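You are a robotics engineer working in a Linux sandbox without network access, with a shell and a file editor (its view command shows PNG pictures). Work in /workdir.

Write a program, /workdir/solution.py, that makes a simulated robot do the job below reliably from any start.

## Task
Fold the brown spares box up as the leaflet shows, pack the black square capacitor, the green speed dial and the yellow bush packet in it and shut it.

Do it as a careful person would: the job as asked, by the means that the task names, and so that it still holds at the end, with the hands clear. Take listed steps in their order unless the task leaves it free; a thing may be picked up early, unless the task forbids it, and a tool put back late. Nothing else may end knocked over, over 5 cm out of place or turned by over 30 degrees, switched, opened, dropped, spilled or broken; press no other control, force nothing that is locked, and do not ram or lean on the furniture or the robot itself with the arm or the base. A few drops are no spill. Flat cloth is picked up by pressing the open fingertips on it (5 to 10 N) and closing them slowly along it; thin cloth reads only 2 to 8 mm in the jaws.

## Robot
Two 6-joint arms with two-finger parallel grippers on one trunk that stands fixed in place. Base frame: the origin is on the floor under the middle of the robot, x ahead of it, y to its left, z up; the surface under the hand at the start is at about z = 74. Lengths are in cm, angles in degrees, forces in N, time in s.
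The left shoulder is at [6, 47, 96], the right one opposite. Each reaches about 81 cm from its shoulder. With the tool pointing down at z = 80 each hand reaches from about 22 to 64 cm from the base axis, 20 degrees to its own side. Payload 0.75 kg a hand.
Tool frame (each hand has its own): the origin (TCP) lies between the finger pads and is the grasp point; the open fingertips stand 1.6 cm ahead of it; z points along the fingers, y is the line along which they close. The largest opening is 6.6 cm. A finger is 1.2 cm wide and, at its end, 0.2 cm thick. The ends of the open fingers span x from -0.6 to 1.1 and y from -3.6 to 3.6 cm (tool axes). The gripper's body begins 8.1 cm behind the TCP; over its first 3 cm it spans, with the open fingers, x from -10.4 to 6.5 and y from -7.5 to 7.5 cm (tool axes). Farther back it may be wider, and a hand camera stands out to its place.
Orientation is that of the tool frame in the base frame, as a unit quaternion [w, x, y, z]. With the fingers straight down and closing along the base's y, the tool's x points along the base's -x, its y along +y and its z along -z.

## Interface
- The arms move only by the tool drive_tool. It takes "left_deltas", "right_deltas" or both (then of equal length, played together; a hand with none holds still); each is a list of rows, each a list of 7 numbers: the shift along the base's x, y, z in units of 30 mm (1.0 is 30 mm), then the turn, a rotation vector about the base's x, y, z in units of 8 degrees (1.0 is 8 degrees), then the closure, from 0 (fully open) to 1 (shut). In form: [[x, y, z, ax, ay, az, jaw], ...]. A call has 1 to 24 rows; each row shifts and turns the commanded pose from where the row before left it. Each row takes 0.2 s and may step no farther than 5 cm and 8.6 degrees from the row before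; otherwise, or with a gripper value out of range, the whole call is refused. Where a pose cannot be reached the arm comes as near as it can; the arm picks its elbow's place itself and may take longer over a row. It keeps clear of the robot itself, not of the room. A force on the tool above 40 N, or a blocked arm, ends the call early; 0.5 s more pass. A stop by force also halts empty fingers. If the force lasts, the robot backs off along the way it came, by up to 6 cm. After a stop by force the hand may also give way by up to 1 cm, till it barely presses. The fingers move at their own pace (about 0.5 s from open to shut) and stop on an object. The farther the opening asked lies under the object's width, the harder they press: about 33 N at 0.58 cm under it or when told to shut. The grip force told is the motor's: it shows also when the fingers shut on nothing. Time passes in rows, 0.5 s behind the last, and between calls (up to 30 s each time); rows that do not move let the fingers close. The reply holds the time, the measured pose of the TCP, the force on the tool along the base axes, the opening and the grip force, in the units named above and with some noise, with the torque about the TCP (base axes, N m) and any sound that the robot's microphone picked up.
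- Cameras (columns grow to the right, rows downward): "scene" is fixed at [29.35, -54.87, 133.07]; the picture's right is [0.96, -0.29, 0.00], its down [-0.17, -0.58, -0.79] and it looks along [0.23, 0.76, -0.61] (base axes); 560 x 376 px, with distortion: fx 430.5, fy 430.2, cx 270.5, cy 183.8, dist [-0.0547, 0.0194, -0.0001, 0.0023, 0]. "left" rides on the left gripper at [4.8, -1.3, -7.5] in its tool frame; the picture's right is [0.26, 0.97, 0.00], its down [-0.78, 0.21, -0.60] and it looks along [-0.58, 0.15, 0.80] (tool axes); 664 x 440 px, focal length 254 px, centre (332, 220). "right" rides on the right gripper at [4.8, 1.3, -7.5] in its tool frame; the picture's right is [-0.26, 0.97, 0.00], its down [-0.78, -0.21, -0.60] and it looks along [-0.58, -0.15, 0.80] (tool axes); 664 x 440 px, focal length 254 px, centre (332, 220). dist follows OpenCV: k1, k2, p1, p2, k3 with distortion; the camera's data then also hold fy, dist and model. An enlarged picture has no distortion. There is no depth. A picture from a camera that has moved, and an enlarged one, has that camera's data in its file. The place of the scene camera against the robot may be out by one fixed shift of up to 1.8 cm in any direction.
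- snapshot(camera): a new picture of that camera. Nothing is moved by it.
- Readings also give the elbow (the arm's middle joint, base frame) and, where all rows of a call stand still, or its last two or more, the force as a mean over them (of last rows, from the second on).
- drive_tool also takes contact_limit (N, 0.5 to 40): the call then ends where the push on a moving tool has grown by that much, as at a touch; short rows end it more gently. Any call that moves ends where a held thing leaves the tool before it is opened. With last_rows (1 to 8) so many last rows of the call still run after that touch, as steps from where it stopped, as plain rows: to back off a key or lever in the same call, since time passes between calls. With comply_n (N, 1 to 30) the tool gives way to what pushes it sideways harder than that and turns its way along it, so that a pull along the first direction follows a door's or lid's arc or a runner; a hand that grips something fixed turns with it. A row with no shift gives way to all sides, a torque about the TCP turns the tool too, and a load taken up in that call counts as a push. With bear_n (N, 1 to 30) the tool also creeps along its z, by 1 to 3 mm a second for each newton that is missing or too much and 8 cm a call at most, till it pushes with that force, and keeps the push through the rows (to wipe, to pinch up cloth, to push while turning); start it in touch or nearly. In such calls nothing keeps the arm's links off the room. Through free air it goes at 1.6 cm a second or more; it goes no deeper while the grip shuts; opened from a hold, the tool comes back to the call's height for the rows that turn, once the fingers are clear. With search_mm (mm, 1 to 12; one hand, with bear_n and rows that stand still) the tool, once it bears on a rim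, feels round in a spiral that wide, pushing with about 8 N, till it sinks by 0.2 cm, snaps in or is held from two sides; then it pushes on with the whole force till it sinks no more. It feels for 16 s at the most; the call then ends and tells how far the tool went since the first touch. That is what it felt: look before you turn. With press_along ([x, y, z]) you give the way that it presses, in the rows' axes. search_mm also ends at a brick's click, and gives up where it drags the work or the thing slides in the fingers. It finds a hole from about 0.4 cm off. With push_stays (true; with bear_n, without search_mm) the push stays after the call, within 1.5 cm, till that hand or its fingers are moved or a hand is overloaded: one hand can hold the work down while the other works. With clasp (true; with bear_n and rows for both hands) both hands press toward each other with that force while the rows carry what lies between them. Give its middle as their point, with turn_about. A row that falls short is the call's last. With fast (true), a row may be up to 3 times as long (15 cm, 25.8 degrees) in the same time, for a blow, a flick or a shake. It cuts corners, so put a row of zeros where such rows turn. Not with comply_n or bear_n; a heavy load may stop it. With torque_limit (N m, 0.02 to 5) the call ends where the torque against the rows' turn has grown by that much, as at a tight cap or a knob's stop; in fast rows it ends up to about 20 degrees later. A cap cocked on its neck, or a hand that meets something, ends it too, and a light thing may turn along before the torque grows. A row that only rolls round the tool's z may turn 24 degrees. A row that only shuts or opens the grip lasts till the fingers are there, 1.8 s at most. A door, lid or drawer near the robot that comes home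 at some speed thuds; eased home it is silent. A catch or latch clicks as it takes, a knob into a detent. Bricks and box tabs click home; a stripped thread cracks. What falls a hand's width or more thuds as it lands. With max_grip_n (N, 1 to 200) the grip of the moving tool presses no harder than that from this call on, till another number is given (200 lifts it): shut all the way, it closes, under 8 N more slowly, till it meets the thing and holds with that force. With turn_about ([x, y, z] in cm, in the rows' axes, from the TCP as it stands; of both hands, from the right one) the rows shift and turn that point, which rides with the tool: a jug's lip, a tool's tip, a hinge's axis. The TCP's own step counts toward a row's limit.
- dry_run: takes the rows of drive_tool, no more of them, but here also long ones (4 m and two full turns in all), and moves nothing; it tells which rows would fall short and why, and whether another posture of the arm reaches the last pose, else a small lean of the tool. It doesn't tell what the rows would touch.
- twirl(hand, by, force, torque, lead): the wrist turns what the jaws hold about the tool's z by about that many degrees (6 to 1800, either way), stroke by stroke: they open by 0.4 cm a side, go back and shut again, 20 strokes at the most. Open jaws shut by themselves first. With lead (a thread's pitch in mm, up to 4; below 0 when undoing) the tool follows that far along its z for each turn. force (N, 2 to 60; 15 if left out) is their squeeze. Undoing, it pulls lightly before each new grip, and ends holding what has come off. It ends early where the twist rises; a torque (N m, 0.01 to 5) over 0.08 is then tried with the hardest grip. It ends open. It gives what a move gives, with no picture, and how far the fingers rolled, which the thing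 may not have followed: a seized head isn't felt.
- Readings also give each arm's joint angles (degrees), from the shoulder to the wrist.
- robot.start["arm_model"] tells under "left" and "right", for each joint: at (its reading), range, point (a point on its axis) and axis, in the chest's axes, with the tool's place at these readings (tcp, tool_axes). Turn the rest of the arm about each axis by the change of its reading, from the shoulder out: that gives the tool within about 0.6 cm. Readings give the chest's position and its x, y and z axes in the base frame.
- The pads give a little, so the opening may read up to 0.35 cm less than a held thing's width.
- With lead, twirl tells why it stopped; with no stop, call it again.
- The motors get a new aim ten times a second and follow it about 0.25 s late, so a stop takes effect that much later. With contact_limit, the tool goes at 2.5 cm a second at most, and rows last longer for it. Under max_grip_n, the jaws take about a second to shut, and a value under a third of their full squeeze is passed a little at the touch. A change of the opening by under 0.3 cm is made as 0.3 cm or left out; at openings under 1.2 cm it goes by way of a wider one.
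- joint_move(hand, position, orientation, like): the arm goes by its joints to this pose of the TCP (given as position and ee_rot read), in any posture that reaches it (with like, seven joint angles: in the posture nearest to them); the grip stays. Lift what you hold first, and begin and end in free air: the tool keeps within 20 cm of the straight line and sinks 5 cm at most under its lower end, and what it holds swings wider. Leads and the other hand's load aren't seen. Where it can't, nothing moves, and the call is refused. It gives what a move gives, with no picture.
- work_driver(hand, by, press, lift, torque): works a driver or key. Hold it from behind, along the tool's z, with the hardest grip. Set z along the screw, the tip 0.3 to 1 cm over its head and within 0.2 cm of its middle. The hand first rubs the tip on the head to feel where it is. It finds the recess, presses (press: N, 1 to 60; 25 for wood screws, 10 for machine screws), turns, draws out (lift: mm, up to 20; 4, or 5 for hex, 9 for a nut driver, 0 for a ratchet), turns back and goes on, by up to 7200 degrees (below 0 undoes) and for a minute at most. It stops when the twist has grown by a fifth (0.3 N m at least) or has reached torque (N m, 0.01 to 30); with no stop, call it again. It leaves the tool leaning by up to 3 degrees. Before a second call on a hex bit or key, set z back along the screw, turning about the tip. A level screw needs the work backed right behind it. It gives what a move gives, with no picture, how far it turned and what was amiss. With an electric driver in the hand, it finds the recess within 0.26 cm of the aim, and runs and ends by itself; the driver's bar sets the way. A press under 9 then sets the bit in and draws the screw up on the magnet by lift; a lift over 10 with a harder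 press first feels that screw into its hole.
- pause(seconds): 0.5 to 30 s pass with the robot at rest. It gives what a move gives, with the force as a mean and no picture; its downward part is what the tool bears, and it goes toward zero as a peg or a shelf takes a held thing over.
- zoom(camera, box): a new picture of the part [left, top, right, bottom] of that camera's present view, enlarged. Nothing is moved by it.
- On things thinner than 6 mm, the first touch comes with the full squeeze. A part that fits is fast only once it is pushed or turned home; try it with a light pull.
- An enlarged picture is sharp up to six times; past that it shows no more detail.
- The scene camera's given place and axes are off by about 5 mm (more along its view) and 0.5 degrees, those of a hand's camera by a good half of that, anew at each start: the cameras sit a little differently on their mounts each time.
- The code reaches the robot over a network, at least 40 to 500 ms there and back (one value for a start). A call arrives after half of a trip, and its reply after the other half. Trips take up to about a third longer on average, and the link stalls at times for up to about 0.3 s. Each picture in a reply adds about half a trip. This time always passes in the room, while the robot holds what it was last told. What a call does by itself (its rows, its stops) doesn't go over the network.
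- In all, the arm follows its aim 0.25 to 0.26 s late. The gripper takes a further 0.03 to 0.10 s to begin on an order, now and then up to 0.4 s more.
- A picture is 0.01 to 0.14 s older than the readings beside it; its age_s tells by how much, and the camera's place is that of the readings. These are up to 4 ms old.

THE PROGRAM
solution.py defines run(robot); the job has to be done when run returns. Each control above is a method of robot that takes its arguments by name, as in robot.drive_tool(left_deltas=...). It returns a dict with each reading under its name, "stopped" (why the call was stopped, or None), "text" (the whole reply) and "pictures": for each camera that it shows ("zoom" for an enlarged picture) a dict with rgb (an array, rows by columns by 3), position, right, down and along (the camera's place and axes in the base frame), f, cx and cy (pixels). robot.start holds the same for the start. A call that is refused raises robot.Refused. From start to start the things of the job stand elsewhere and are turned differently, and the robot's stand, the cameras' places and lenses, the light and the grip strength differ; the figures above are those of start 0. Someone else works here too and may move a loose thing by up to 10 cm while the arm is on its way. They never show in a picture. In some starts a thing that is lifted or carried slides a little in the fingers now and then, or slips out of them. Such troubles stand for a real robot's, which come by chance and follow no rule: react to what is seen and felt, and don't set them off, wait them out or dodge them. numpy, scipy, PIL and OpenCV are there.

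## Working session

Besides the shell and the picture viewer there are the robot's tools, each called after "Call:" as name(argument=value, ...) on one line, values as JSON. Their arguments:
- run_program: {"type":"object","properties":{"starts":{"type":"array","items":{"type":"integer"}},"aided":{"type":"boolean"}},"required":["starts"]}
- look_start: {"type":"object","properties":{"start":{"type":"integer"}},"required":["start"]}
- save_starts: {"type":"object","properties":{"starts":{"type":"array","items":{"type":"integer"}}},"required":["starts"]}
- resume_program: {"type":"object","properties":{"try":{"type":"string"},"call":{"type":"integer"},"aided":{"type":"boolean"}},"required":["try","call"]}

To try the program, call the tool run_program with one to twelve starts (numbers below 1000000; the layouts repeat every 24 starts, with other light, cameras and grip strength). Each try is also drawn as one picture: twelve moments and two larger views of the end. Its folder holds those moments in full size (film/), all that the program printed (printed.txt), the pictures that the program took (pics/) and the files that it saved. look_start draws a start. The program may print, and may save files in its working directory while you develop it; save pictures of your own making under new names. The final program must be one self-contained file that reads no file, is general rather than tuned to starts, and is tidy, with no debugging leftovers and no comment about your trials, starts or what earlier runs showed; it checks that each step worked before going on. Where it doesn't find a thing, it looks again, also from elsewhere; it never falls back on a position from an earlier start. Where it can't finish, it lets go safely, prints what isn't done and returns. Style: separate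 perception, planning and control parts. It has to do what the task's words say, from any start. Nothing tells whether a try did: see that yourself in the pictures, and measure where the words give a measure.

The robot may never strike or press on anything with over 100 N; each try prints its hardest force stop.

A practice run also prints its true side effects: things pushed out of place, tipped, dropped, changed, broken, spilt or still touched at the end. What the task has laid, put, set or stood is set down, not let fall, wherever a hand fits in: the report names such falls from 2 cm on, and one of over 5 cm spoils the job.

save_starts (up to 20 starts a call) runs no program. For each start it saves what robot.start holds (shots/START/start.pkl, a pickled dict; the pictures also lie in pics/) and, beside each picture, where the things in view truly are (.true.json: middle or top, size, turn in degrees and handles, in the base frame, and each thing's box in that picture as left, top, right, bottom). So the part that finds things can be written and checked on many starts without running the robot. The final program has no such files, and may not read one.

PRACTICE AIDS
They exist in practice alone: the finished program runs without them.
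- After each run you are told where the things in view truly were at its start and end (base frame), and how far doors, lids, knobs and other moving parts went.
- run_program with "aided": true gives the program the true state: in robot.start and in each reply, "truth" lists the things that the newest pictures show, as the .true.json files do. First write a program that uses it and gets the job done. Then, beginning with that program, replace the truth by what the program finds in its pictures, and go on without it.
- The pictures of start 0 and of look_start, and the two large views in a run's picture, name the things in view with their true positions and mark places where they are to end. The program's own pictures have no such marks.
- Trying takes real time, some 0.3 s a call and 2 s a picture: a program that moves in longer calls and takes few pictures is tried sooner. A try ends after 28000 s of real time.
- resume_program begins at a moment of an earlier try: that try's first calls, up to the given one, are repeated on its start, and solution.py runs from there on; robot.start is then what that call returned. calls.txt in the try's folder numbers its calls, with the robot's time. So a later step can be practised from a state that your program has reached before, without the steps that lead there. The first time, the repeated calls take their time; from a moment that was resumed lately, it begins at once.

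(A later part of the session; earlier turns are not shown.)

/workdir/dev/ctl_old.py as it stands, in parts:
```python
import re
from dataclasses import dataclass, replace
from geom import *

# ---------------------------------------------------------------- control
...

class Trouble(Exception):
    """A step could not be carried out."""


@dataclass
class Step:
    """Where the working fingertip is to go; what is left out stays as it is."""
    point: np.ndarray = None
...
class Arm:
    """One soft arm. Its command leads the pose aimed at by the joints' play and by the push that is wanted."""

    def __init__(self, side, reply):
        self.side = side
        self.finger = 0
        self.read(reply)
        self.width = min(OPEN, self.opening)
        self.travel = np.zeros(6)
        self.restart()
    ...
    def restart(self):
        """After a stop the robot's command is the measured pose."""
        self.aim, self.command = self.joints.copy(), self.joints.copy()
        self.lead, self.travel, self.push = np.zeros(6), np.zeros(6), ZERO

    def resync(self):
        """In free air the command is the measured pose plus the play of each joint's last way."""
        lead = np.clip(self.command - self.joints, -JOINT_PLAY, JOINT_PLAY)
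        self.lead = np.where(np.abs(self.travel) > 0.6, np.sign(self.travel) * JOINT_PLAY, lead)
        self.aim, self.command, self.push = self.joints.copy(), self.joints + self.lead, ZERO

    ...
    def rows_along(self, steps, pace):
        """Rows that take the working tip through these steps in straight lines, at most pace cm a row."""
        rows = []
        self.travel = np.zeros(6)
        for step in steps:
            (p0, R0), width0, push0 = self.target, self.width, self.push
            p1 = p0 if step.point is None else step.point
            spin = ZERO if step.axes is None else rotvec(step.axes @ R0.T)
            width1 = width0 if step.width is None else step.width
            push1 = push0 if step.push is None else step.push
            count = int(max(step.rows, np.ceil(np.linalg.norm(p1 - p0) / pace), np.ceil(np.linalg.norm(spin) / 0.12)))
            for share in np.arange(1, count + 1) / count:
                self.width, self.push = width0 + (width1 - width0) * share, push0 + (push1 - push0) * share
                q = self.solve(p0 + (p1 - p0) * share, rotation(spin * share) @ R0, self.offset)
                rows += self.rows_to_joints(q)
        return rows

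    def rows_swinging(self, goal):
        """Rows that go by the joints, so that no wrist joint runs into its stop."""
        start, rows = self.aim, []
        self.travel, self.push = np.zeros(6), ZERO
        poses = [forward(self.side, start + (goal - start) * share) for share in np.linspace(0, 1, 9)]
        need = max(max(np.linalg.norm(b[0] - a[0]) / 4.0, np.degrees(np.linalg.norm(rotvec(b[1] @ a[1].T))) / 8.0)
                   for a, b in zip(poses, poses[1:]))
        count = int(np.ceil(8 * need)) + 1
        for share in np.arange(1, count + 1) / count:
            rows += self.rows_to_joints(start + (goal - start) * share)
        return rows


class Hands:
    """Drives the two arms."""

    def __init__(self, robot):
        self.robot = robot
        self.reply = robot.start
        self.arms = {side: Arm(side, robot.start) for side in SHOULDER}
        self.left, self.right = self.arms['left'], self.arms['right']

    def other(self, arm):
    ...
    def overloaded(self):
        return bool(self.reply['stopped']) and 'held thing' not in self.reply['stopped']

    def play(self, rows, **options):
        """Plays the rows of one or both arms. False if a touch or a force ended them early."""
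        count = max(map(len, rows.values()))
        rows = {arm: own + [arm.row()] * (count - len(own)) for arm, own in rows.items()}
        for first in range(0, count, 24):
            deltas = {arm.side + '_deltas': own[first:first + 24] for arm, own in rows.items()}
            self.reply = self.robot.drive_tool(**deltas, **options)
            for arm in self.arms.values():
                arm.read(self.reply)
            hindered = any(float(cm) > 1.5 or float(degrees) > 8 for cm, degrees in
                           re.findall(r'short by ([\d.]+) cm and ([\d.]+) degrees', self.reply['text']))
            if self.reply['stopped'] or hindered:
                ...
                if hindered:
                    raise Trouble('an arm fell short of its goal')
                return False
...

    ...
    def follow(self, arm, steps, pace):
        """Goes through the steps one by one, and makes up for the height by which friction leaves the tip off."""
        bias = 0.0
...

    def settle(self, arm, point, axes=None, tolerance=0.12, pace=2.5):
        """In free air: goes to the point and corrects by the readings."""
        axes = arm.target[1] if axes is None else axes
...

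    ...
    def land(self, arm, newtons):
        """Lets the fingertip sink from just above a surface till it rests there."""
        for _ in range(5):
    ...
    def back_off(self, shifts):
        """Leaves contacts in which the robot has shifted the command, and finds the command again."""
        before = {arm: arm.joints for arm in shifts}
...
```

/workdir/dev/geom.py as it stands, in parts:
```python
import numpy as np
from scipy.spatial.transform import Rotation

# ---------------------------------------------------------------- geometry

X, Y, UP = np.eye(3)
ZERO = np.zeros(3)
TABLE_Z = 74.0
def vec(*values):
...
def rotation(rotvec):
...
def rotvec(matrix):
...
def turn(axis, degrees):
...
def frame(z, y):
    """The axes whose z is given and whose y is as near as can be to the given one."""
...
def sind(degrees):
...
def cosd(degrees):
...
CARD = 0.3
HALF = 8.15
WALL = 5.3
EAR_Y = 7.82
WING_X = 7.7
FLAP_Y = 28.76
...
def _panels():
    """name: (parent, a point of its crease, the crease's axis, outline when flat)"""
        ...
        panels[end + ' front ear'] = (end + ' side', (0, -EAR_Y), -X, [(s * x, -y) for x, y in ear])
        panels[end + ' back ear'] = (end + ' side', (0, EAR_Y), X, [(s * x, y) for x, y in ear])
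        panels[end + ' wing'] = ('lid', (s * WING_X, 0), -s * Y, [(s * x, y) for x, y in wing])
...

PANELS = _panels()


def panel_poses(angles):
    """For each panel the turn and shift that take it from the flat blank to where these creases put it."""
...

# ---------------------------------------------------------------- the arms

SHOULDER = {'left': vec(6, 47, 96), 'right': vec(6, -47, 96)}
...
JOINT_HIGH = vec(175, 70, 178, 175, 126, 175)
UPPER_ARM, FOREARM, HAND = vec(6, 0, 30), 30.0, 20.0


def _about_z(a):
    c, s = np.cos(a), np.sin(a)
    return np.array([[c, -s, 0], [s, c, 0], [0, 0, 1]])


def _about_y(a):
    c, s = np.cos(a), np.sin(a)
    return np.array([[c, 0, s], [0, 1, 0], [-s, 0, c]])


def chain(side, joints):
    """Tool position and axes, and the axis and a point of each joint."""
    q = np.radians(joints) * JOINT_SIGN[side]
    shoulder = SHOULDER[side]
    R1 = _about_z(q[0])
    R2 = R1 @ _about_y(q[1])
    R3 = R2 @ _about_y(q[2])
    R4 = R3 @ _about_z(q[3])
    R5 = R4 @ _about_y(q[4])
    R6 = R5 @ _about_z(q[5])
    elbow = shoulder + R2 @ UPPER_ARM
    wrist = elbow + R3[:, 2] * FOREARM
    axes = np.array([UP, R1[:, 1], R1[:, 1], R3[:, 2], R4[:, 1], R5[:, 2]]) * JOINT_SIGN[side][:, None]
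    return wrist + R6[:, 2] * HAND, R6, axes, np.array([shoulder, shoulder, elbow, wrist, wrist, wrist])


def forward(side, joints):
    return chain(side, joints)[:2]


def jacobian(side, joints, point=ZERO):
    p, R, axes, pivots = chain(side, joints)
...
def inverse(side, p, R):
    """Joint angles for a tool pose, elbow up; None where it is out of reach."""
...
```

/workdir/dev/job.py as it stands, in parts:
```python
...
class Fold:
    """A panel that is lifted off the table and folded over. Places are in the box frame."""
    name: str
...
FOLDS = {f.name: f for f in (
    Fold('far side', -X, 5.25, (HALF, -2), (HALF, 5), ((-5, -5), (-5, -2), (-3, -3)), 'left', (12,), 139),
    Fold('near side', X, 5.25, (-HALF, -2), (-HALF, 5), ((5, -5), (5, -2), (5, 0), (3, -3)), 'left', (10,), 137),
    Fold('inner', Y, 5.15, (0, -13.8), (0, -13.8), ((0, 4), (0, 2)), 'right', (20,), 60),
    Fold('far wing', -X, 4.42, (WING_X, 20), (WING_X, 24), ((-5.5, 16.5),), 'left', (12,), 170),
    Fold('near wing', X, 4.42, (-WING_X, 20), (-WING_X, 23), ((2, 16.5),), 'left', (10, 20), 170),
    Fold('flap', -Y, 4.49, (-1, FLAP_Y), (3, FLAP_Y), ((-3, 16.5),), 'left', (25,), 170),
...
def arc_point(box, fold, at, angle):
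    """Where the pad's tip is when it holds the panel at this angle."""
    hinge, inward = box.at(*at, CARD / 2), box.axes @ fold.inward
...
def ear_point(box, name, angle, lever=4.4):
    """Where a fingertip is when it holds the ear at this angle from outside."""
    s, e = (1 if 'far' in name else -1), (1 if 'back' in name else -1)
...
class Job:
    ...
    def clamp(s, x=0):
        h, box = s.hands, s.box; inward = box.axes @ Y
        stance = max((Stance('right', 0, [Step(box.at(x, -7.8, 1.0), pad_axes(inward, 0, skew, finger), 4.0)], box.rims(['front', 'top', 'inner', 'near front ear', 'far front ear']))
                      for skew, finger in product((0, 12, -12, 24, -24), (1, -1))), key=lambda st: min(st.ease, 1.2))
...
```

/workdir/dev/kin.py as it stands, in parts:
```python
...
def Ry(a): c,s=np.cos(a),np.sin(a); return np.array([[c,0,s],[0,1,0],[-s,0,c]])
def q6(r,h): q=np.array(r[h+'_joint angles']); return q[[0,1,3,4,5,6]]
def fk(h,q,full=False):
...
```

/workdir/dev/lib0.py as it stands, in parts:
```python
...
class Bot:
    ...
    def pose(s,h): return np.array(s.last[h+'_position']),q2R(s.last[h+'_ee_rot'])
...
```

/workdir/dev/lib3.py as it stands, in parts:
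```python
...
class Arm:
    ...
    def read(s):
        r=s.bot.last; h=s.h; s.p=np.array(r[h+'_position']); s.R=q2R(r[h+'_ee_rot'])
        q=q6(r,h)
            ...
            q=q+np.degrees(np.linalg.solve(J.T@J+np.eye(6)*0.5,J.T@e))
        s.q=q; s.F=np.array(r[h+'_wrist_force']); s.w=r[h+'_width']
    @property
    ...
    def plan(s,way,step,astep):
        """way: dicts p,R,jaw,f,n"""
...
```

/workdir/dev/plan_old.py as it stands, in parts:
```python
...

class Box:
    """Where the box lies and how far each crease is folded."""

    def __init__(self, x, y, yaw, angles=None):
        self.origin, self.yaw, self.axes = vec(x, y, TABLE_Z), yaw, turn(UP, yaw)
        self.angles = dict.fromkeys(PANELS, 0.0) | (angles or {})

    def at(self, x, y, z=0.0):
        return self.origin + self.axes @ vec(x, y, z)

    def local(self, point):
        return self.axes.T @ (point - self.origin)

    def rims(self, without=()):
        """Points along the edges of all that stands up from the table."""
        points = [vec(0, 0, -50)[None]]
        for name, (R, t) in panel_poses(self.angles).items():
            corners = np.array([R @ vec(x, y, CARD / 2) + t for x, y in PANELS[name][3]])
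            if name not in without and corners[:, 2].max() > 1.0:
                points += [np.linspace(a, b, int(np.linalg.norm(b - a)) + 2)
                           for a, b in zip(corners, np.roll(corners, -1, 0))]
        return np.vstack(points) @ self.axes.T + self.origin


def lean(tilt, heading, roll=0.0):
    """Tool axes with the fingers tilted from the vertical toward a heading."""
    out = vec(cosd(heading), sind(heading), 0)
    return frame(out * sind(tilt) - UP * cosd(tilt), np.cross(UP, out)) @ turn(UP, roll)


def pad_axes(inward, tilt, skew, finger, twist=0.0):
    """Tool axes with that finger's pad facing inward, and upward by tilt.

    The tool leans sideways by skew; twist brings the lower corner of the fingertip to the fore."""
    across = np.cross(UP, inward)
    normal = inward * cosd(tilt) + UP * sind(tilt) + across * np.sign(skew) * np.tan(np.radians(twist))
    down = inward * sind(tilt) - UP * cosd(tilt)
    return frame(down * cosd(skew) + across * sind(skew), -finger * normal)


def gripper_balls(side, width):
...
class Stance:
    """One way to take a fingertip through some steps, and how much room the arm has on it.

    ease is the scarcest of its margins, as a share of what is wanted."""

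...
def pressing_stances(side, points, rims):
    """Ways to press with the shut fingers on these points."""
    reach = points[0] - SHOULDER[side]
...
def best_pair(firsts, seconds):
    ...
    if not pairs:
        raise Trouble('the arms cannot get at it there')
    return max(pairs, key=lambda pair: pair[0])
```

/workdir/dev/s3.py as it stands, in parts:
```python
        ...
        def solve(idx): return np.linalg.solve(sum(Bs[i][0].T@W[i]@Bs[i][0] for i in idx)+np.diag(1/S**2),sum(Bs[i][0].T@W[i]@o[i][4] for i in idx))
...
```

```bash
cd /workdir/dev; cat > ctl.py <<'E'
import re
from dataclasses import dataclass, replace
from geom import *

# ---------------------------------------------------------------- control

JOINT_PLAY = vec(0.15, 0.6, 0.4, 0.12, 0.2, 0.12)      # degrees by which friction holds each joint back
JOINT_STIFFNESS = vec(70, 265, 280, 25, 100, 20)       # N m per radian


class Arm:
    """One soft arm. Its command leads the pose aimed at by the joints' play and by the push that is wanted."""

    def __init__(self, side, reply):
        self.side = side
        self.finger = 0
        self.error = np.zeros(6)       # by how many degrees each joint is truly beyond its reading
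        self.read(reply)
        self.width = min(OPEN, self.opening)
        self.restart()

    def read(self, reply):
        side = self.side
        w, x, y, z = reply[side + '_ee_rot']
        position, axes = vec(*reply[side + '_position']), Rotation.from_quat([x, y, z, w]).as_matrix()
        self.force = vec(*reply[side + '_wrist_force'])
        self.opening = reply[side + '_width']
        q = np.delete(vec(*reply[side + '_joint angles']), 2)
        weights = vec(1, 1, 1, 5, 5, 5)
        for _ in range(2):
            p, R = forward(side, q)
            J = jacobian(side, q) * weights[:, None]
            rest = np.r_[position - p, rotvec(axes @ R.T)] * weights
            q = q + np.degrees(np.linalg.solve(J.T @ J + 0.5 * np.eye(6), J.T @ rest))
        self.joints = q + self.error

    def correct(self, change):
        """Takes in that the joints are this much farther from their readings."""
        self.error, self.joints = self.error + change, self.joints + change
        self.aim, self.command = self.aim + change, self.command + change

    @property
    def axes(self):
        return forward(self.side, self.joints)[1]

    @property
    def offset(self):
        return fingertip(self.finger, self.width)

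    @property
    def tip(self):
        p, R = forward(self.side, self.joints)
        return p + R @ self.offset

    @property
    def target(self):
        p, R = forward(self.side, self.aim)
        return p + R @ self.offset

    def restart(self):
        """After a stop the robot's command is the measured pose."""
        self.aim, self.command = self.joints.copy(), self.joints.copy()
        self.lead, self.travel, self.push = np.zeros(6), np.zeros(6), ZERO

    def resync(self):
        """In free air the command is the measured pose plus the play of each joint's last way."""
        lead = np.clip(self.command - self.joints, -JOINT_PLAY, JOINT_PLAY)
        self.lead = np.where(np.abs(self.travel) > 0.6, np.sign(self.travel) * JOINT_PLAY, lead)
        self.aim, self.command, self.push = self.joints.copy(), self.joints + self.lead, ZERO

    def row(self, shift=ZERO, spin=ZERO):
        return [*map(float, shift / 3), *map(float, spin / 8), float(np.clip(1 - self.width / OPEN, 0, 1))]

    def rows_to_joints(self, q):
        change = q - self.aim
        self.lead = np.clip(self.lead + 25 * change, -JOINT_PLAY, JOINT_PLAY)
        self.travel = np.where(self.travel * change > 0, self.travel + change, change)
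        torque = jacobian(self.side, q, self.offset)[:3].T @ self.push / 100
        p0, R0 = forward(self.side, self.command - self.error)
        self.aim, self.command = q, q + self.lead + np.degrees(torque / JOINT_STIFFNESS)
        p1, R1 = forward(self.side, self.command - self.error)
        shift, spin = p1 - p0, np.degrees(rotvec(R1 @ R0.T))
        count = int(max(1, np.ceil(np.linalg.norm(shift) / 4.9), np.ceil(np.linalg.norm(spin) / 8.5)))
        return [self.row(shift / count, spin / count)] * count

    def rows_along(self, steps, pace=1.0):
        """Rows that take the working tip through these steps in straight lines, at most pace cm a row."""
        rows, before = [], dict(vars(self))
        self.travel = np.zeros(6)
        for step in steps:
            p0, R0, width0, push0 = self.target, forward(self.side, self.aim)[1], self.width, self.push
            p1 = p0 if step.point is None else step.point
            spin = ZERO if step.axes is None else rotvec(step.axes @ R0.T)
            width1 = width0 if step.width is None else step.width
            push1 = push0 if step.push is None else step.push
            count = int(max(step.rows, np.ceil(np.linalg.norm(p1 - p0) / pace), np.ceil(np.linalg.norm(spin) / 0.12)))
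            for share in np.arange(1, count + 1) / count:
                self.width, self.push = width0 + (width1 - width0) * share, push0 + (push1 - push0) * share
                axes = rotation(spin * share) @ R0
                q = inverse(self.side, p0 + (p1 - p0) * share - axes @ self.offset, axes)
                if q is None or np.abs(q - self.aim).max() > 60:
                    vars(self).update(before)
                    raise Trouble(f'the {self.side} hand cannot reach {np.round(p1, 1)}')
                rows += self.rows_to_joints(q)
        return rows

    def rows_swinging(self, goal, count):
        """Rows that go by the joints, so that no wrist joint runs into its stop."""
        start = self.aim
        self.travel, self.push = np.zeros(6), ZERO
        return [row for share in np.arange(1, count + 1) / count for row in self.rows_to_joints(start + (goal - start) * share)]

    def swing_length(self, goal):
        poses = [forward(self.side, q) for q in np.linspace(self.aim, goal, 9)]
        return int(8 * max(max(np.linalg.norm(b[0] - a[0]) / 4.0, np.linalg.norm(rotvec(b[1] @ a[1].T)) / 0.135)
                           for a, b in zip(poses, poses[1:]))) + 2


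class Hands:
    """Drives the two arms."""

    def __init__(self, robot):
        self.robot = robot
        self.reply = robot.start
        self.clicks = 0
        self.arms = {side: Arm(side, robot.start) for side in SHOULDER}

    def note(self, reply):
        self.reply = reply
        self.clicks += sum(line.count('click') for line in reply['text'].splitlines() if 'heard' in line)
        for arm in self.arms.values():
            arm.read(reply)

    def wait(self, seconds):
        if seconds:
            self.note(self.robot.pause(seconds=seconds))

    def play(self, rows, **options):
        """Plays the rows of one or both arms."""
        count = max(map(len, rows.values()))
        rows = {arm: own + [arm.row()] * (count - len(own)) for arm, own in rows.items()}
        for first in range(0, count, 24):
            deltas = {arm.side + '_deltas': own[first:first + 24] for arm, own in rows.items()}
            try:
                self.note(self.robot.drive_tool(**deltas, **options))
                stopped = self.reply['stopped']
                if any(float(cm) > 1.5 or float(degrees) > 8 for cm, degrees in
                       re.findall(r'short by ([\d.]+) cm and ([\d.]+) degrees', self.reply['text'])):
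                    stopped = 'an arm fell short of its goal'
            except self.robot.Refused as refusal:
                stopped = str(refusal)
            if stopped:
                for arm in rows:
                    arm.restart()
                if 'held thing' in stopped:
                    return
                raise Trouble(stopped)

    def move(self, arm, *steps, pace=2.5, **options):
        self.play({arm: arm.rows_along(steps, pace)}, **options)

    def follow(self, arm, steps, pace):
        """Goes through the steps one by one, and makes up for the height by which friction leaves the tip off."""
        bias = 0.0
        for step in steps:
            self.move(arm, replace(step, point=step.point + UP * bias), pace=pace)
            bias = np.clip(bias + 0.8 * (step.point[2] - arm.tip[2]), -1.5, 1.5)

    def settle(self, arm, point, tolerance=0.2):
        """In free air: goes to the point and corrects by the readings."""
        for _ in range(3):
            self.move(arm, Step(point, push=ZERO))
            arm.resync()
            if np.linalg.norm(arm.tip - point) < tolerance:
                break

    def swing(self, goals):
        """In free air: takes the arms by their joints to these angles, in step with each other."""
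        count = max(arm.swing_length(q) for arm, q in goals.items())
        self.play({arm: arm.rows_swinging(q, count) for arm, q in goals.items()})
        for arm in goals:
            arm.resync()

    def bear(self, steps, newtons, along=-UP, **options):
        """Goes through each arm's steps while the robot itself keeps the tools pressing."""
        self.play({arm: arm.rows_along(own) for arm, own in steps.items()},
                  bear_n=float(newtons), press_along=list(map(float, along)), **options)

    def land(self, arm, newtons=3):
        """Lets the fingertip sink from just above a surface till it rests there."""
        for _ in range(5):
            before = arm.tip[2]
            self.bear({arm: [Step(rows=6)]}, newtons)
            if before - arm.tip[2] < 0.08:
                break
        arm.aim = arm.joints.copy()

    def press(self, arm, newtons, brace=ZERO):
        """Presses down with a tip that has landed, and keeps pressing."""
        self.move(arm, Step(push=-UP * newtons * 0.7, rows=3))
        self.bear({arm: [Step(push=arm.push + brace, rows=6)]}, newtons, push_stays=True)

    def back_off(self, shifts):
        """Leaves contacts in which the robot has shifted the command, and finds the command again."""
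        before = {arm: arm.joints for arm in shifts}
        self.play({arm: arm.rows_along([Step(arm.tip, push=ZERO, rows=2), Step(arm.tip + shift)], 1.5)
                   for arm, shift in shifts.items()})
        for arm in shifts:
            arm.travel, arm.command = arm.joints - before[arm], arm.joints + arm.lead
            arm.resync()
E
python3 - <<'E'
s=open('geom.py').read()
s=s.replace("import numpy as np\n","from dataclasses import dataclass, replace\nimport numpy as np\n")
s=s.replace("# ---------------------------------------------------------------- geometry\n","""
class Trouble(Exception):
    \"\"\"A step could not be carried out.\"\"\"


# ---------------------------------------------------------------- geometry
""")
s=s.replace("# ---------------------------------------------------------------- the arms\n",'''class Box:
    """Where the box lies and how far each crease is folded."""

    def __init__(self, x, y, yaw, angles=None):
        self.origin, self.yaw, self.axes = vec(x, y, TABLE_Z), yaw, turn(UP, yaw)
        self.angles = dict.fromkeys(CREASES, 0.0) | (angles or {})

    def at(self, x, y, z=0.0):
        return self.origin + self.axes @ vec(x, y, z)

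    def local(self, point):
        return self.axes.T @ (point - self.origin)

    def folded(self, angles):
        return Box(*self.origin[:2], self.yaw, self.angles | angles)

    def rims(self, without=()):
        """Points along the edges of all that stands up from the table."""
        points = [vec(0, 0, -50)[None]]
        for name, (R, t) in panel_poses(self.angles).items():
            corners = np.array([R @ vec(x, y, CARD / 2) + t for x, y in PANELS[name][3]])
            if name not in without and corners[:, 2].max() > 1.0:
                points += [np.linspace(a, b, int(np.linalg.norm(b - a)) + 2)
                           for a, b in zip(corners, np.roll(corners, -1, 0))]
        return np.vstack(points) @ self.axes.T + self.origin


@dataclass
class Item:
    """A thing to pack: its measures, the squeeze that it bears, its place in the box, and where it was seen."""
    name: str
    size: tuple
    round: bool
    squeeze: float
    slot: tuple
    place: np.ndarray = None
    yaw: float = 0.0

    def corners(self):
        length, width, height = self.size
        ring = [(cosd(a), sind(a)) for a in range(0, 360, 30)] if self.round else [(1, 1), (1, -1), (-1, -1), (-1, 1)]
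        local = [(x * length / 2, y * width / 2, z) for x, y in ring for z in (0, height)]
        return np.array(local) @ turn(UP, self.yaw).T + self.place


ITEMS = (Item('black square capacitor', (5.6, 3.0, 1.9), False, 12, (-3.2, 2.8)),
         Item('green speed dial', (4.0, 4.0, 1.9), True, 12, (0.0, -2.4)),
         Item('yellow bush packet', (5.0, 3.2, 1.8), False, 6, (3.2, 2.8)))


# ---------------------------------------------------------------- the arms
''')
s=s.replace("PANELS = _panels()\n","PANELS = _panels()\nCREASES = list(PANELS)[1:]\n")
s=s.replace("UPPER_ARM, FOREARM, HAND = vec(6, 0, 30), 30.0, 20.0\n",'''UPPER_ARM, FOREARM, HAND = vec(6, 0, 30), 30.0, 20.0
OTHER = {'left': 'right', 'right': 'left'}
CAMERA = {'left': vec(4.8, -1.3, -7.5), 'right': vec(4.8, 1.3, -7.5)}
OPEN = 6.6


@dataclass
class Step:
    """Where the working fingertip is to go; what is left out stays as it is."""
    point: np.ndarray = None
    axes: np.ndarray = None
    width: float = None
    push: np.ndarray = None
    rows: int = 1


def fingertip(finger, width):
    """The tip of one pad (finger 1 or -1), or the point between the two (0), in the tool frame."""
    return vec(0.25, finger * width / 2, 1.6)


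def gripper_balls(side, width):
    """The gripper, but for its fingertips, as balls (x, y, z, radius) in the tool frame."""
    balls = [(0.1, s * (width / 2 + 0.7 * r), z, r) for s in (1, -1) for z, r in ((-4, 1.2), (-7, 1.8))]
    balls += [(-0.3, y, -9.8, 2.2) for y in (-5.5, -2.75, 0, 2.75, 5.5)]
    balls += [(0, 0, z, 3.5) for z in (-13, -16.5, -20)]
    balls += [(-8, 0, -11.7, 2.9), (-4.5, 0, -12.5, 2.3), (4.8, CAMERA[side][1], -8.3, 2.0)]
    return np.array(balls)


def finger_balls(width):
    return np.array([(0.25 + a * x, s * (width / 2 + r), z, r) for s in (1, -1) for a in (1, -1)
                     for x, z, r in ((0.4, 1.1, 0.3), (0.9, -0.6, 0.5), (1.3, -2.4, 0.8), (1.6, -4.0, 1.1))])
''')
open('geom.py','w').write(s)
E
cat > plan.py <<'E'
from itertools import product
from scipy.spatial.distance import cdist
from geom import *

# ---------------------------------------------------------------- planning

PLATFORM_X, PLATFORM_Z = 19.5, 85.0      # the robot's own body, with the room that it wants
CLEAR_Z = TABLE_Z + 9                    # fingertips travel at least this high
SKEWS = (12, -12, 24, -24)
WALLS = ('front', 'top', 'inner')


def lean(tilt, heading, roll=0.0):
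    """Tool axes with the fingers tilted from the vertical toward a heading."""
    out = vec(cosd(heading), sind(heading), 0)
    return frame(out * sind(tilt) - UP * cosd(tilt), np.cross(UP, out)) @ turn(UP, roll)


def pad_axes(inward, tilt, skew, finger, twist=0.0):
    """Tool axes with that finger's pad facing inward, and upward by tilt.

    The tool leans sideways by skew; twist brings the lower corner of the fingertip to the fore."""
    across = np.cross(UP, inward)
    normal = inward * cosd(tilt) + UP * sind(tilt) + across * np.sign(skew) * np.tan(np.radians(twist))
    down = inward * sind(tilt) - UP * cosd(tilt)
    return frame(down * cosd(skew) + across * sind(skew), -finger * normal)


def bearing_of(side, point):
    reach = point - SHOULDER[side]
    return np.degrees(np.arctan2(reach[1], reach[0]))


def signs(name):
    """On which side of the box (far: 1) and at which end (back: 1) a panel is."""
    return (1 if 'far' in name else -1), (-1 if 'front' in name else 1)


def placed(balls, position, axes):
    return np.c_[balls[:, :3] @ axes.T + position, balls[:, 3]]


def arm_balls(side, q, width):
    position, axes, _, pivots = chain(side, q)
    forearm = np.c_[np.linspace(pivots[3], pivots[2], 7)[1:], np.full(6, 3.2)]
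    return np.vstack([placed(gripper_balls(side, width), position, axes), forearm])


def gap(balls, others):
    return (cdist(balls[:, :3], others[:, :3]) - balls[:, 3:] - others[:, 3]).min()


def gap_to_points(balls, points):
    return (cdist(balls[:, :3], points).min(1) - balls[:, 3]).min()


def gap_to_platform(balls):
    return (np.linalg.norm(np.maximum(balls[:, [0, 2]] - (PLATFORM_X, PLATFORM_Z), 0), axis=1) - balls[:, 3]).min()


def height_of(balls):
    return (balls[:, 2] - balls[:, 3]).min() - TABLE_Z


class Stance:
    """One way to take a fingertip through some steps, and how much room the arm has on it.

    It begins at a ready point above the first step. ease is the scarcest margin, as a share of what is wanted."""

    def __init__(self, side, finger, steps, rims, ready=None):
        self.side, self.finger, self.steps, self.axes = side, finger, steps, steps[0].axes
        first = steps[0].point
        self.ready = replace(steps[0], point=vec(*first[:2], max(CLEAR_Z, first[2] + 3.5)) if ready is None else ready)
        self.ease, margins, balls, postures = -np.inf, [], [], []
        for step in [self.ready] + steps[:-1:max(1, len(steps) // 4)] + steps[-1:]:
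            position = step.point - step.axes @ fingertip(finger, step.width)
            q = inverse(side, position, step.axes)
            if q is None or postures and np.abs(q - postures[-1]).max() > 120:
                return
            stretch = np.linalg.norm(position - step.axes[:, 2] * HAND - SHOULDER[side])
            margins += [(60.3 - stretch) / 2.5, (JOINT_HIGH[1] - q[1]) / 8, (JOINT_HIGH[4] - q[4]) / 10,
                        (175 - np.abs(q[[2, 3, 5]]).max()) / 15, (q[4] - 5) / 12]
            postures.append(q)
            balls.append(arm_balls(side, q, step.width))
        self.start, self.balls = postures[0], np.vstack(balls)
        self.ease = min(*margins, gap_to_platform(self.balls) + 0.5, height_of(self.balls) / 2.5, gap_to_points(self.balls, rims) / 2)

    def follow_box(self, old, new):
        """Carries the steps along with a box that has shifted."""
        spin = new.axes @ old.axes.T
        self.steps = [replace(step, point=new.at(*old.local(step.point)), axes=spin @ step.axes) for step in self.steps]


def best(stances):
    """The stance with most room; earlier ones win where there is plenty."""
    stance = max(stances, key=lambda s: min(s.ease, 1.2))
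    if stance.ease <= 0:
        raise Trouble('no arm can get at it there')
    return stance


def rate_pairs(firsts, seconds):
    usable = [[s for s in stances if s.ease > 0] for stances in (firsts, seconds)]
    top = (0.0, None, None)
    for a, b in product(*usable):
        if min(a.ease, b.ease, 1.3) > top[0]:
            top = max(top, (min(a.ease, b.ease, (gap(a.balls, b.balls) - 1.5) / 3, 1.3), a, b), key=lambda pair: pair[0])
    return top


def best_pair(firsts, seconds):
    """The two stances, one for each arm, that leave most room."""
    ease, first, second = rate_pairs(firsts, seconds)
    if ease <= 0:
        raise Trouble('the arms cannot get at it there')
    return first, second


HOME = {side: inverse(side, vec(33, s * 30, 101), lean(10, -s * 30)) for side, s in (('left', 1), ('right', -1))}


def plan_route(now, goals, widths, rims):
    """Joint angles through which the arms swing to their goals, clear of each other and of all on the table."""
    def room(state):
        balls = {side: np.vstack([arm_balls(side, q, widths[side]), placed(finger_balls(widths[side]), *forward(side, q))])
                 for side, q in state.items()}
        moving = np.vstack([balls[side] for side in goals])
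        return min(gap(*balls.values()) - 4, height_of(moving) - 6, gap_to_points(moving, rims) - 2, gap_to_platform(moving) - 0.5)

    def raised(state):
        poses = {side: forward(side, state[side]) for side in goals}
        higher = {side: inverse(side, p + UP * np.clip(98 - p[2], 0, 10), R) for side, (p, R) in poses.items()}
        return state | {side: q for side, q in higher.items() if q is not None and np.abs(q - state[side]).max() < 60}

    mix = lambda left, right: {'left': left['left'], 'right': right['right']}
    end, home = now | goals, now | {side: HOME[side] for side in goals}
    wanted, rated = min(0, room(now), room(end)) - 0.3, []
    for a, b in ((now, end), (raised(now), raised(end))):
        for between in ([], [mix(b, a)], [mix(a, b)], [mix(home, a), mix(home, b)], [mix(a, home), mix(b, home)],
                        [home, mix(home, b)], [home, mix(b, home)]):
            states = [now, a, *between, b, end]
            legs = [(p, q) for p, q in zip(states, states[1:]) if any(np.abs(p[s] - q[s]).max() > 0.05 for s in goals)]
            least = min((room({s: p[s] + (q[s] - p[s]) * share for s in p}) for p, q in legs
                         for share in np.linspace(0.05, 1, 14)), default=0.0)
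            rated.append((least, [{side: q[side] for side in goals} for _, q in legs]))
            if least >= wanted:
                return rated[-1][1]
    least, route = max(rated, key=lambda pair: pair[0])
    if least < wanted - 2.5:
        raise Trouble('there is no clear way for the arms')
    return route


def viewing(side, target, tilt, heading, distance, across, rims):
    """A stance in which the camera has the target in the part of its picture that the fingers leave clear."""
    sight = lean(tilt, heading)[:, 2]
    axes = frame(sight, across) @ turn(Y, 13) @ turn(UP, 15 if side == 'left' else -15)
    point = target - sight * distance + axes @ (fingertip(0, OPEN) - CAMERA[side])
    return Stance(side, 0, [Step(point, axes, OPEN)], rims, ready=point)


def plan_look(box, focus=(0, 4), distance=38):
    """Two views of the box, one from each side."""
    target, rims = box.at(*focus, 2), box.rims()
    views = {'left': product((25, 33, 42), (-90, -70, -50, -30)), 'right': product((28, 36, 44), (55, 35, 75, 15))}
    return best_pair(*[[viewing(side, target, *view, distance, box.axes @ Y, rims) for view in own] for side, own in views.items()])


def plan_calibration(box):
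    """Pairs of views of the flat blank with the wrists turned in many ways."""
    rims, pairs = box.rims(), []
    for tilt, aside, roll, distance in ((12, 0, 60, 24), (40, 25, 120, 30), (42, -30, 20, 26), (20, -20, -60, 30), (38, 20, -120, 24)):
        options = []
        for side, y, s in (('left', 17, 1), ('right', -7, -1)):
            target = box.at(0, y)
            headings = [bearing_of(side, target) + s * (aside + more) for more in (0, -25, 25)]
            options.append([viewing(side, target, tilt + more, heading, distance, lean(0, heading, s * roll)[:, 1], rims)
                            for more, heading in product((0, 8, 16, 24), headings)])
        ease, *pair = rate_pairs(*options)
        if ease > 0.3:
            pairs.append(pair)
    return pairs


def pressing_stances(side, points, rims, tilts=(15, 23, 30, 37, 45)):
    """Ways to press with the shut fingers on these points."""
    heading = bearing_of(side, points[0])
    return [Stance(side, 0, [Step(p, lean(tilt, heading + aside, roll), 0.0) for p in points], rims)
            for tilt, aside, roll in product(tilts, (0, -20, 20, -40, 40), (0, -45, 45, -90, 90, -140, 140))]


def holders(side, box, spots, rims=None):
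    rims = box.rims() if rims is None else rims
    return [stance for spot in spots for stance in pressing_stances(side, [box.at(*spot, CARD)], rims)]


def plan_drag(box, goal):
    """Both hands press on the blank and slide it."""
    rims = np.vstack([box.rims(), goal.rims()])
    front = (-2, -5) if box.angles['inner'] > 5 else (-11.5, -5)
    spots = {'right': product((0, 4), front), 'left': product((0, 4), (19, 15))}
    options = [[stance for spot in own for stance in
                pressing_stances(side, [box.at(*spot, CARD), goal.at(*spot, CARD)], rims, (15, 23, 30, 37))]
               for side, own in spots.items()]
    return best_pair(*options)


@dataclass
class Fold:
    """A panel that is lifted off the table and folded over. Places are in the box frame."""
    name: str
    inward: np.ndarray
    width: float
    pry_at: tuple
    crease_at: tuple
    hold_at: tuple
    worker: str
    tilts: tuple

    def point(self, box, at, angle):
        """Where the pad's tip is when it holds the panel at this angle."""
        hinge, inward = box.at(*at, CARD / 2), box.axes @ self.inward
        out = -inward * cosd(angle) + UP * sind(angle)
        if angle <= 90:
            return hinge + out * self.width - UP * min(1.3, self.width * sind(angle)) - inward * 0.15
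        return hinge + out * (self.width - 1.3) + (-inward * sind(angle) - UP * cosd(angle)) * 0.25


FOLDS = {fold.name: fold for fold in (
    Fold('far side', -X, 5.25, (HALF, -2), (HALF, 5), ((-5, -5), (-5, -2), (-3, -3)), 'left', (12,)),
    Fold('near side', X, 5.25, (-HALF, -2), (-HALF, 5), ((5, -5), (5, -2), (5, 0), (3, -3)), 'left', (10,)),
    Fold('inner', Y, 5.15, (0, -13.8), (0, -13.8), ((0, 4), (0, 2)), 'right', (20,)),
    Fold('far wing', -X, 4.42, (WING_X, 20.5), (WING_X, 24), ((-5.5, 16.5), (-5.5, 19)), 'left', (12,)),
    Fold('near wing', X, 4.42, (-WING_X, 20.5), (-WING_X, 23), ((2, 16.5), (4, 18), (4, 20.5)), 'left', (10, 20)),
    Fold('flap', -Y, 4.49, (-1, FLAP_Y), (1, FLAP_Y), ((-3, 16.5), (0, 16.5)), 'left', (25,)),
)}


def plan_fold(box, fold, limit):
    inward = box.axes @ fold.inward
    path = [fold.point(box, fold.pry_at, 0) - inward * 1.2, fold.point(box, fold.pry_at, 70),
            fold.point(box, fold.crease_at, 30) - inward * 1.5, fold.point(box, fold.crease_at, limit)]
    rims = box.rims([name for name in PANELS if fold.name in (name, PANELS[name][0])])
    workers = [Stance(fold.worker, finger, [Step(p, pad_axes(inward, tilt, skew, finger, 15), OPEN) for p in path], rims)
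               for tilt, skew, finger in product(fold.tilts, SKEWS, (1, -1))]
    return best_pair(workers, holders(OTHER[fold.worker], box, fold.hold_at))


def ear_point(box, name, angle, lever=4.4):
    """Where a fingertip is when it holds the ear at this angle from outside."""
    s, e = signs(name)
    wall = box.angles[PANELS[name][0]]
    hinge = vec(s * (HALF + 1.6 * cosd(wall)), e * EAR_Y, 1.7)
    flat, inward = Y * e, vec(-s * sind(wall), 0, cosd(wall))
    along, outside = flat * cosd(angle) + inward * sind(angle), flat * sind(angle) - inward * cosd(angle)
    x, y, _ = hinge + along * lever + outside * (0.15 + 0.7 * abs(sind(angle)))
    return box.at(x, y, np.interp(angle, (60, 150), (2.3, 1.7)))


def plan_ear(box, name):
    s, e = signs(name)
    side = 'left' if e > 0 else 'right'
    rims, inward = box.rims([name]), -s * box.axes @ X
    path = [ear_point(box, name, min(box.angles[name] - 40, 20), 5.5), ear_point(box, name, 90), ear_point(box, name, 130)]
    workers = [Stance(side, finger, [Step(p, pad_axes(inward, 10, skew * s * e, finger), width)
                                     for p, width in zip(path, (OPEN, 3.5, 3.5))], rims)
               for skew, finger in product((20, 28, 12), (1, -1))]
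    return best_pair(workers, holders(OTHER[side], box, [(-s * x, -e * y) for x, y in ((2, 3), (2, 11), (4, -3))], rims))


def plan_nudge(box, name, angle):
    """The shut fingers lean a standing side wall over to this angle."""
    s, _ = signs(name)
    outside = 1 if angle > box.angles[name] else -1
    inward, rims = -s * box.axes @ X, box.rims([name, name.replace('side', 'back ear')])
    spot = lambda a, off: box.at(s * (HALF + WALL * cosd(a) + outside * off), 4.5, 4.2)
    path = [spot(box.angles[name], 2.2), spot(angle, 0.5)]
    workers = [Stance('left', 0, [Step(p, pad_axes(inward, 8, skew * s, finger), 0.0) for p in path], rims)
               for skew, finger in product((20, 28, 12, 36), (1, -1))]
    return best_pair(workers, holders('right', box, [(-s * x, y) for x, y in ((2, -3), (2, 0), (4, 3))]))


def plan_pull(box):
    """The right hand stands the inner wall up, pinches it and draws the front wall up by it."""
    rims, inward, fold = box.rims(WALLS), box.axes @ Y, FOLDS['inner']
    along = lambda a: vec(0, -cosd(a), sind(a))

    def pinch(front, tilt):
        crease = vec(0, -HALF, CARD / 2) + WALL * along(front) + 0.67 * along((front + 90 - tilt) / 2)
        return box.at(*(crease + np.interp(front, (0, 25), (3.0, 2.1)) * along(90 - tilt)))

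    workers = []
    for skew, finger in product((0, *SKEWS), (1, -1)):
        axes = lambda tilt: pad_axes(inward, tilt, skew, finger)
        steps = [Step(fold.point(box, (0, -14.1), box.angles['inner']) - inward * 1.8, axes(15), OPEN)]
        steps += [Step(pinch(front, tilt), axes(tilt), 0.0) for front, tilt in zip(range(0, 101, 10), np.linspace(15, 0, 11))]
        workers.append(Stance('right', finger, steps, rims))
    return best_pair(workers, holders('left', box, ((0, -2), (0, 0)), rims))


# The leading fingertip's way over the front wall: y from the wall's foot, z, the tool's tilt, the opening.
ROLL = ((-8.5, 7.5, 30, 0), (-5.2, 8.3, 30, 0), (-3.2, 9.0, 30, 0), (-1.2, 9.3, 30, 2), (0.6, 9.0, 30, 4), (1.7, 8.3, 30, 5.5),
        (2.2, 7.6, 28, 5.5), (2.5, 6.9, 26, 5.3), (2.8, 6.0, 23, 5.0), (3.0, 5.0, 19, 4.6), (3.2, 4.0, 14, 4.2),
        (3.2, 3.0, 9, 3.9), (3.0, 2.0, 4, 3.6), (2.7, 1.4, 0, 3.2))


def plan_roll(box):
    """The right hand rolls the inner wall over and clamps it; the left holds the base and then presses on the rim."""
    rims, inward = box.rims(WALLS), box.axes @ Y
    holding, pressers = holders('left', box, ((0, 2), (0, 4)), rims), []
    for tilt, aside, x, roll in product((66, 62), (0, 15, -15, 30), (4.5, -4.5, 6, -6), (0, 90, -90)):
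        axes, point = lean(tilt, box.yaw - 90 + aside, roll), box.at(x, -HALF - 0.8, 6.0)
        pressers.append(Stance('left', 0, [Step(point, axes, 0.0)], rims, ready=point - axes[:, 2] * 6 + UP * 4))
    plans = []
    for x, skew, finger in product((0, -2, 2, -4, 4), (0, *SKEWS), (1, -1)):
        steps = [Step(box.at(x, y - HALF, z), pad_axes(inward, tilt, skew, -finger), width) for y, z, tilt, width in ROLL]
        worker = Stance('right', finger, steps, rims)
        if worker.ease > 0:
            point = box.at(x, 0.8 - HALF, 1.5)
            clamp = Stance('right', finger, [Step(point, steps[-1].axes, 1.5)], rims, ready=point)
            (a, _, holder), (b, _, presser) = rate_pairs([worker], holding), rate_pairs([clamp], pressers)
            plans.append((min(a, b), worker, holder, presser))
    ease, *plan = max(plans, key=lambda plan: plan[0], default=[0])
    if ease <= 0:
        raise Trouble('the arms cannot get at the front wall there')
    return plan


def plan_carry(box, goal):
    """The right hand takes the finished tray by its front wall."""
    rims = box.rims((*WALLS, 'near front ear', 'far front ear'))
    return best(Stance('right', 0, [Step(b.at(0, -7.8, 2.2), pad_axes(b.axes @ Y, 0, skew, finger), 3.5) for b in (box, goal)], rims)
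                for skew, finger in product((0, *SKEWS), (1, -1)))


def plan_item_look(box, target):
    """Two views of a spot on the table, both from the robot's side."""
    rims = box.rims()
    return best_pair(*[[viewing(side, target + Y * s * 5, tilt, -s * heading, distance, Y, rims)
                        for distance, tilt, heading in product((36, 42), (25, 35, 45), (30, 50, 10))]
                       for side, s in (('left', 1), ('right', -1))])


def plan_pack(box, item, others):
    """How to take the item, and how to set it down in its slot. Its pads stay upright throughout."""
    rims = box.rims()
    obstacles = np.vstack([rims] + [other.corners() for other in others])

    def stance(side, spot, tilt, heading, roll, width, lift):
        axes = lean(tilt, heading, roll)
        point = spot + axes[:, 2] * vec(0.9, 0.9, 0) + UP * (0.45 + 0.6 * sind(tilt) + lift)
        made = Stance(side, 0, [Step(point, axes, width)], rims, ready=vec(*point[:2], CLEAR_Z + 0.5 + lift))
        fingers = placed(finger_balls(width), point - axes @ fingertip(0, width), axes)
        made.ease = min(made.ease, gap_to_points(fingers, obstacles) / 0.6)
        return made

    options = []
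    for side, tilt, roll in product(SHOULDER, (0, 12, 22, 32, 40, 47, 54), (0, 180)):
        radial = bearing_of(side, item.place)
        if item.round:
            grips = [(radial + aside, item.size[0], 0.0) for aside in range(-90, 91, 30)]
        else:
            grips = [(item.yaw + 90 * k + off, item.size[1 - k % 2], abs(off) / 50 + 0.45 * (k % 2))
                     for k in range(4) for off in (0, 12, -12, 24, -24)]
        for heading, width, cost in grips:
            take = stance(side, item.place, tilt, heading, roll, min(OPEN, width + 2.8), 0.0)
            if take.ease > 0:
                options.append((min(take.ease, 1) - cost - tilt / 120, take, tilt, roll, width))
    for _, take, tilt, roll, width in sorted(options, key=lambda option: -option[0])[:8]:
        slot = box.at(*item.slot, CARD)
        puts = [stance(take.side, slot, tilt - less, bearing_of(take.side, slot) + aside, roll, width + 1.0, 1.5 * sind(less))
                for less, aside in product((0, 10, 20, 30), (0, 25, -25, 50, -50, 80, -80)) if less <= tilt + 10]
        put = max(puts, key=lambda s: min(s.ease, 0.8))
        if put.ease > 0.1:
            return take, put
    raise Trouble(f'no hand can get at the {item.name}')


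def lid_edge(box, angle, radius=20.6):
    """A point on the back wall and lid, swung up together about the back wall's foot."""
    return box.at(0, HALF + radius * cosd(angle), CARD / 2 + radius * sind(angle))


def plan_lid_hold(box):
    """The right fingers lie across the near side wall, out of the lid's way."""
    rims = box.rims()
    return best(Stance('right', 0, [Step(box.at(-6.9, -3.7, 5.5), lean(tilt, box.yaw + heading, roll), 0.0)], rims)
                for tilt, heading, roll in product((55, 60), (45, 30), (180, 0)))


def plan_lid_lift(box):
    """The left hand pinches the flap and draws lid and back wall up by it."""
    inward, rims = box.axes @ Y, box.rims(['flap'])
    tilts = {a: np.interp(a, (0, 60), (box.angles['flap'] - 90, 30)) for a in range(0, 61, 10)}
    grip = lambda a: lid_edge(box, a, 20.6 + min(a, 10) * 0.04) + (UP * cosd(tilts[a]) - inward * sind(tilts[a])) * 1.5
    return best(Stance('left', 0, [Step(grip(a), pad_axes(inward, tilt, skew, finger), 4.0) for a, tilt in tilts.items()], rims)
                for skew, finger in product((0, *SKEWS), (1, -1)))


def lid_face(box, angle, radius=11.7):
    """Where a fingertip pushes on the outside of the lid while the back wall stands upright."""
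    return box.at(0, HALF - radius * sind(angle) + 0.5 * cosd(angle), 5.47 + radius * cosd(angle) + 0.5 * sind(angle))


def plan_lid_sweep(box):
    """The left fingers get under the lid's end, stand the back wall up, and push the lid over."""
    inward, rims = box.axes @ Y, box.rims(PANELS)
    under = lambda a: lid_edge(box, a, 20.5) - (inward * cosd(64) + UP * sind(64)) * np.interp(a, (22, 70), (4.5, 3.5)) + inward * 0.6
    path = [under(22) + inward * 4] + [under(a) for a in range(22, 71, 12)]
    path += [lid_edge(box, 77, 12), lid_edge(box, 88, 9), lid_face(box, 10, 6), lid_face(box, 22, 9)]
    path += [lid_face(box, a) for a in (35, 47, 58, 68, 76, 84, 90)]
    tilts = [48] * 11 + [46, 43, 40, 38, 36, 35]
    return best(Stance('left', 0, [Step(p, lean(tilt, box.yaw - 90 + aside, roll), 0.0) for p, tilt in zip(path, tilts)],
                       rims, ready=path[0] + UP * 9 + inward * 3) for aside, roll in product((0, 15, 30), (180, 0)))


def plan_tuck(box):
    """The right fingers push the flap in over the front wall."""
    rims = box.rims(PANELS)
    return best(Stance('right', 0, [Step(box.at(0, y, 7.8), lean(tilt, box.yaw + heading, roll), 0.0)
                                    for y in (-13, -9.5, -8.5, -7.5, -6.8, -6.2)], rims, ready=box.at(0, -15, 12))
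                for tilt, heading, roll in product((45, 40, 35), (75, 60, 45), (180, 0)))
E
cat > t.py <<'E'
from plan import *
import time,sys
T=dict(front=90,top=79,inner=100); S={'near side':89,'far side':89}; E={k:90 for k in CREASES if 'ear' in k.split()}
def ease(f,*a):
    try: r=f(*a)
    except Trouble: return -1
    r=[r] if isinstance(r,Stance) else r
    e=min(s.ease for s in r)
    if len(r)>1 and r[0].side!=r[1].side: e=min(e,(gap(r[0].balls,r[1].balls)-1.5)/3)
    if len(r)==3:
        b=a[0]; p=b.at(b.local(r[0].steps[-1].point)[0],0.8-HALF,1.5); c=Stance('right',r[0].finger,[Step(p,r[0].steps[-1].axes,1.5)],b.rims(WALLS),ready=p); e=min(e,(gap(c.balls,r[2].balls)-1.5)/3)
    return min(e,1.3)
def grid(title,xs,ys,tests):
    print(title,*[t[0] for t in tests])
    for y in ys: print(str(y).rjust(3),' | '.join(f'{x}: '+' '.join('%.1f'%ease(f,Box(x,y,0,A),*a) for _,A,f,*a in tests) for x in xs),flush=True)
if __name__=='__main__':
  if sys.argv[1]=='1':
    grid('P1',(33,35,37),(7,10,13),[('far',{},plan_fold,FOLDS['far side'],145),('inner',{'far side':87},plan_fold,FOLDS['inner'],60)])
    S2={'near side':86,'far side':86,'inner':20}; W=S2|E|{'front':50}
    grid('P2',(37,39,41,43),(1,4,7),[('near',{'far side':87,'inner':20},plan_fold,FOLDS['near side'],145)]+[(k,S2,plan_ear,k) for k in E]+[('pull',S2|E,plan_pull),('nudge n',W,plan_nudge,'near side',93),('f',W,plan_nudge,'far side',93),('roll',W,plan_roll)])
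  else:
    B=T|S|E; W={'near wing':95,'far wing':95,'flap':68}
    grid('P4',(35,38,41,43),(-8,-5,-2,1,4),[('fw',B,plan_fold,FOLDS['far wing'],170),('nw',B|{'far wing':95},plan_fold,FOLDS['near wing'],170),('flap',B|W|{'flap':0},plan_fold,FOLDS['flap'],125),('hold',B|W,plan_lid_hold),('lift',B|W,plan_lid_lift),('sweep',B|W,plan_lid_sweep),('tuck',B|W,plan_tuck)])
E
(time python3 t.py 1 > o1.txt) 2>&1 | grep real & python3 t.py 2 > o2.txt; wait; cat o1.txt o2.txt
```

```text
real	0m28.749s
P1 far inner
  7 33: 1.3 1.3 | 35: 1.3 1.3 | 37: 0.9 1.3
 10 33: 1.3 1.3 | 35: 1.3 1.3 | 37: 1.3 1.3
 13 33: 1.3 1.3 | 35: 1.3 1.3 | 37: 1.3 1.3
P2 near near front ear near back ear far front ear far back ear pull nudge n f roll
  1 37: -1.0 0.6 0.6 0.8 0.8 0.5 1.2 1.3 0.6 | 39: -1.0 0.8 0.8 0.8 0.8 0.5 1.2 1.3 0.5 | 41: 1.0 0.8 0.8 0.8 0.8 0.4 1.2 1.3 0.5 | 43: 1.1 0.8 0.8 0.8 0.8 0.4 1.1 1.0 0.5
  4 37: -1.0 0.6 0.6 0.8 0.8 0.5 1.1 1.3 0.5 | 39: -1.0 0.8 0.8 0.8 0.8 0.5 1.2 1.3 0.5 | 41: 1.0 0.8 0.8 0.8 0.8 0.4 1.2 1.3 0.5 | 43: 1.0 0.8 0.8 0.7 0.8 0.5 1.2 1.3 0.5
  7 37: -1.0 0.6 0.6 0.8 0.8 0.4 1.0 1.3 0.5 | 39: -1.0 0.8 0.8 0.8 0.8 0.4 1.1 1.3 0.5 | 41: 1.0 0.8 0.8 0.7 0.8 0.5 1.1 1.2 0.5 | 43: 1.0 0.8 0.8 0.5 0.8 0.4 0.9 1.1 0.5
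P4 fw nw flap hold lift sweep tuck
 -8 35: 1.3 -1.0 1.3 -1.0 0.7 1.3 1.3 | 38: 1.3 -1.0 1.3 0.1 0.8 1.3 1.3 | 41: 1.3 0.5 1.2 0.9 0.5 1.3 1.3 | 43: 0.9 0.7 1.2 0.9 0.1 1.2 1.3
 -5 35: 1.3 -1.0 1.3 -1.0 1.3 1.3 1.3 | 38: 1.3 -1.0 1.2 0.3 1.1 1.3 1.3 | 41: 1.3 0.6 1.2 1.3 1.1 1.3 1.3 | 43: 1.2 0.5 1.0 1.3 1.1 1.3 1.3
 -2 35: 1.1 -1.0 0.9 -1.0 1.3 1.3 1.3 | 38: 1.2 -1.0 0.9 0.3 1.3 1.3 1.3 | 41: 1.0 0.5 0.6 1.3 1.3 1.3 1.3 | 43: 0.8 0.2 0.5 1.3 1.3 1.3 1.3
  1 35: 0.8 -1.0 0.6 -1.0 1.3 1.3 1.2 | 38: 0.8 -1.0 0.5 0.3 1.3 1.3 1.3 | 41: 0.5 -1.0 0.1 1.3 1.3 1.3 1.3 | 43: 0.5 -1.0 -1.0 1.3 1.3 1.3 1.3
  4 35: 0.2 -1.0 -1.0 -1.0 1.3 1.3 1.2 | 38: 0.1 -1.0 -1.0 0.3 1.3 1.3 1.2 | 41: -1.0 -1.0 -1.0 1.2 1.3 1.3 1.3 | 43: -1.0 -1.0 -1.0 1.2 1.3 1.3 1.3
```

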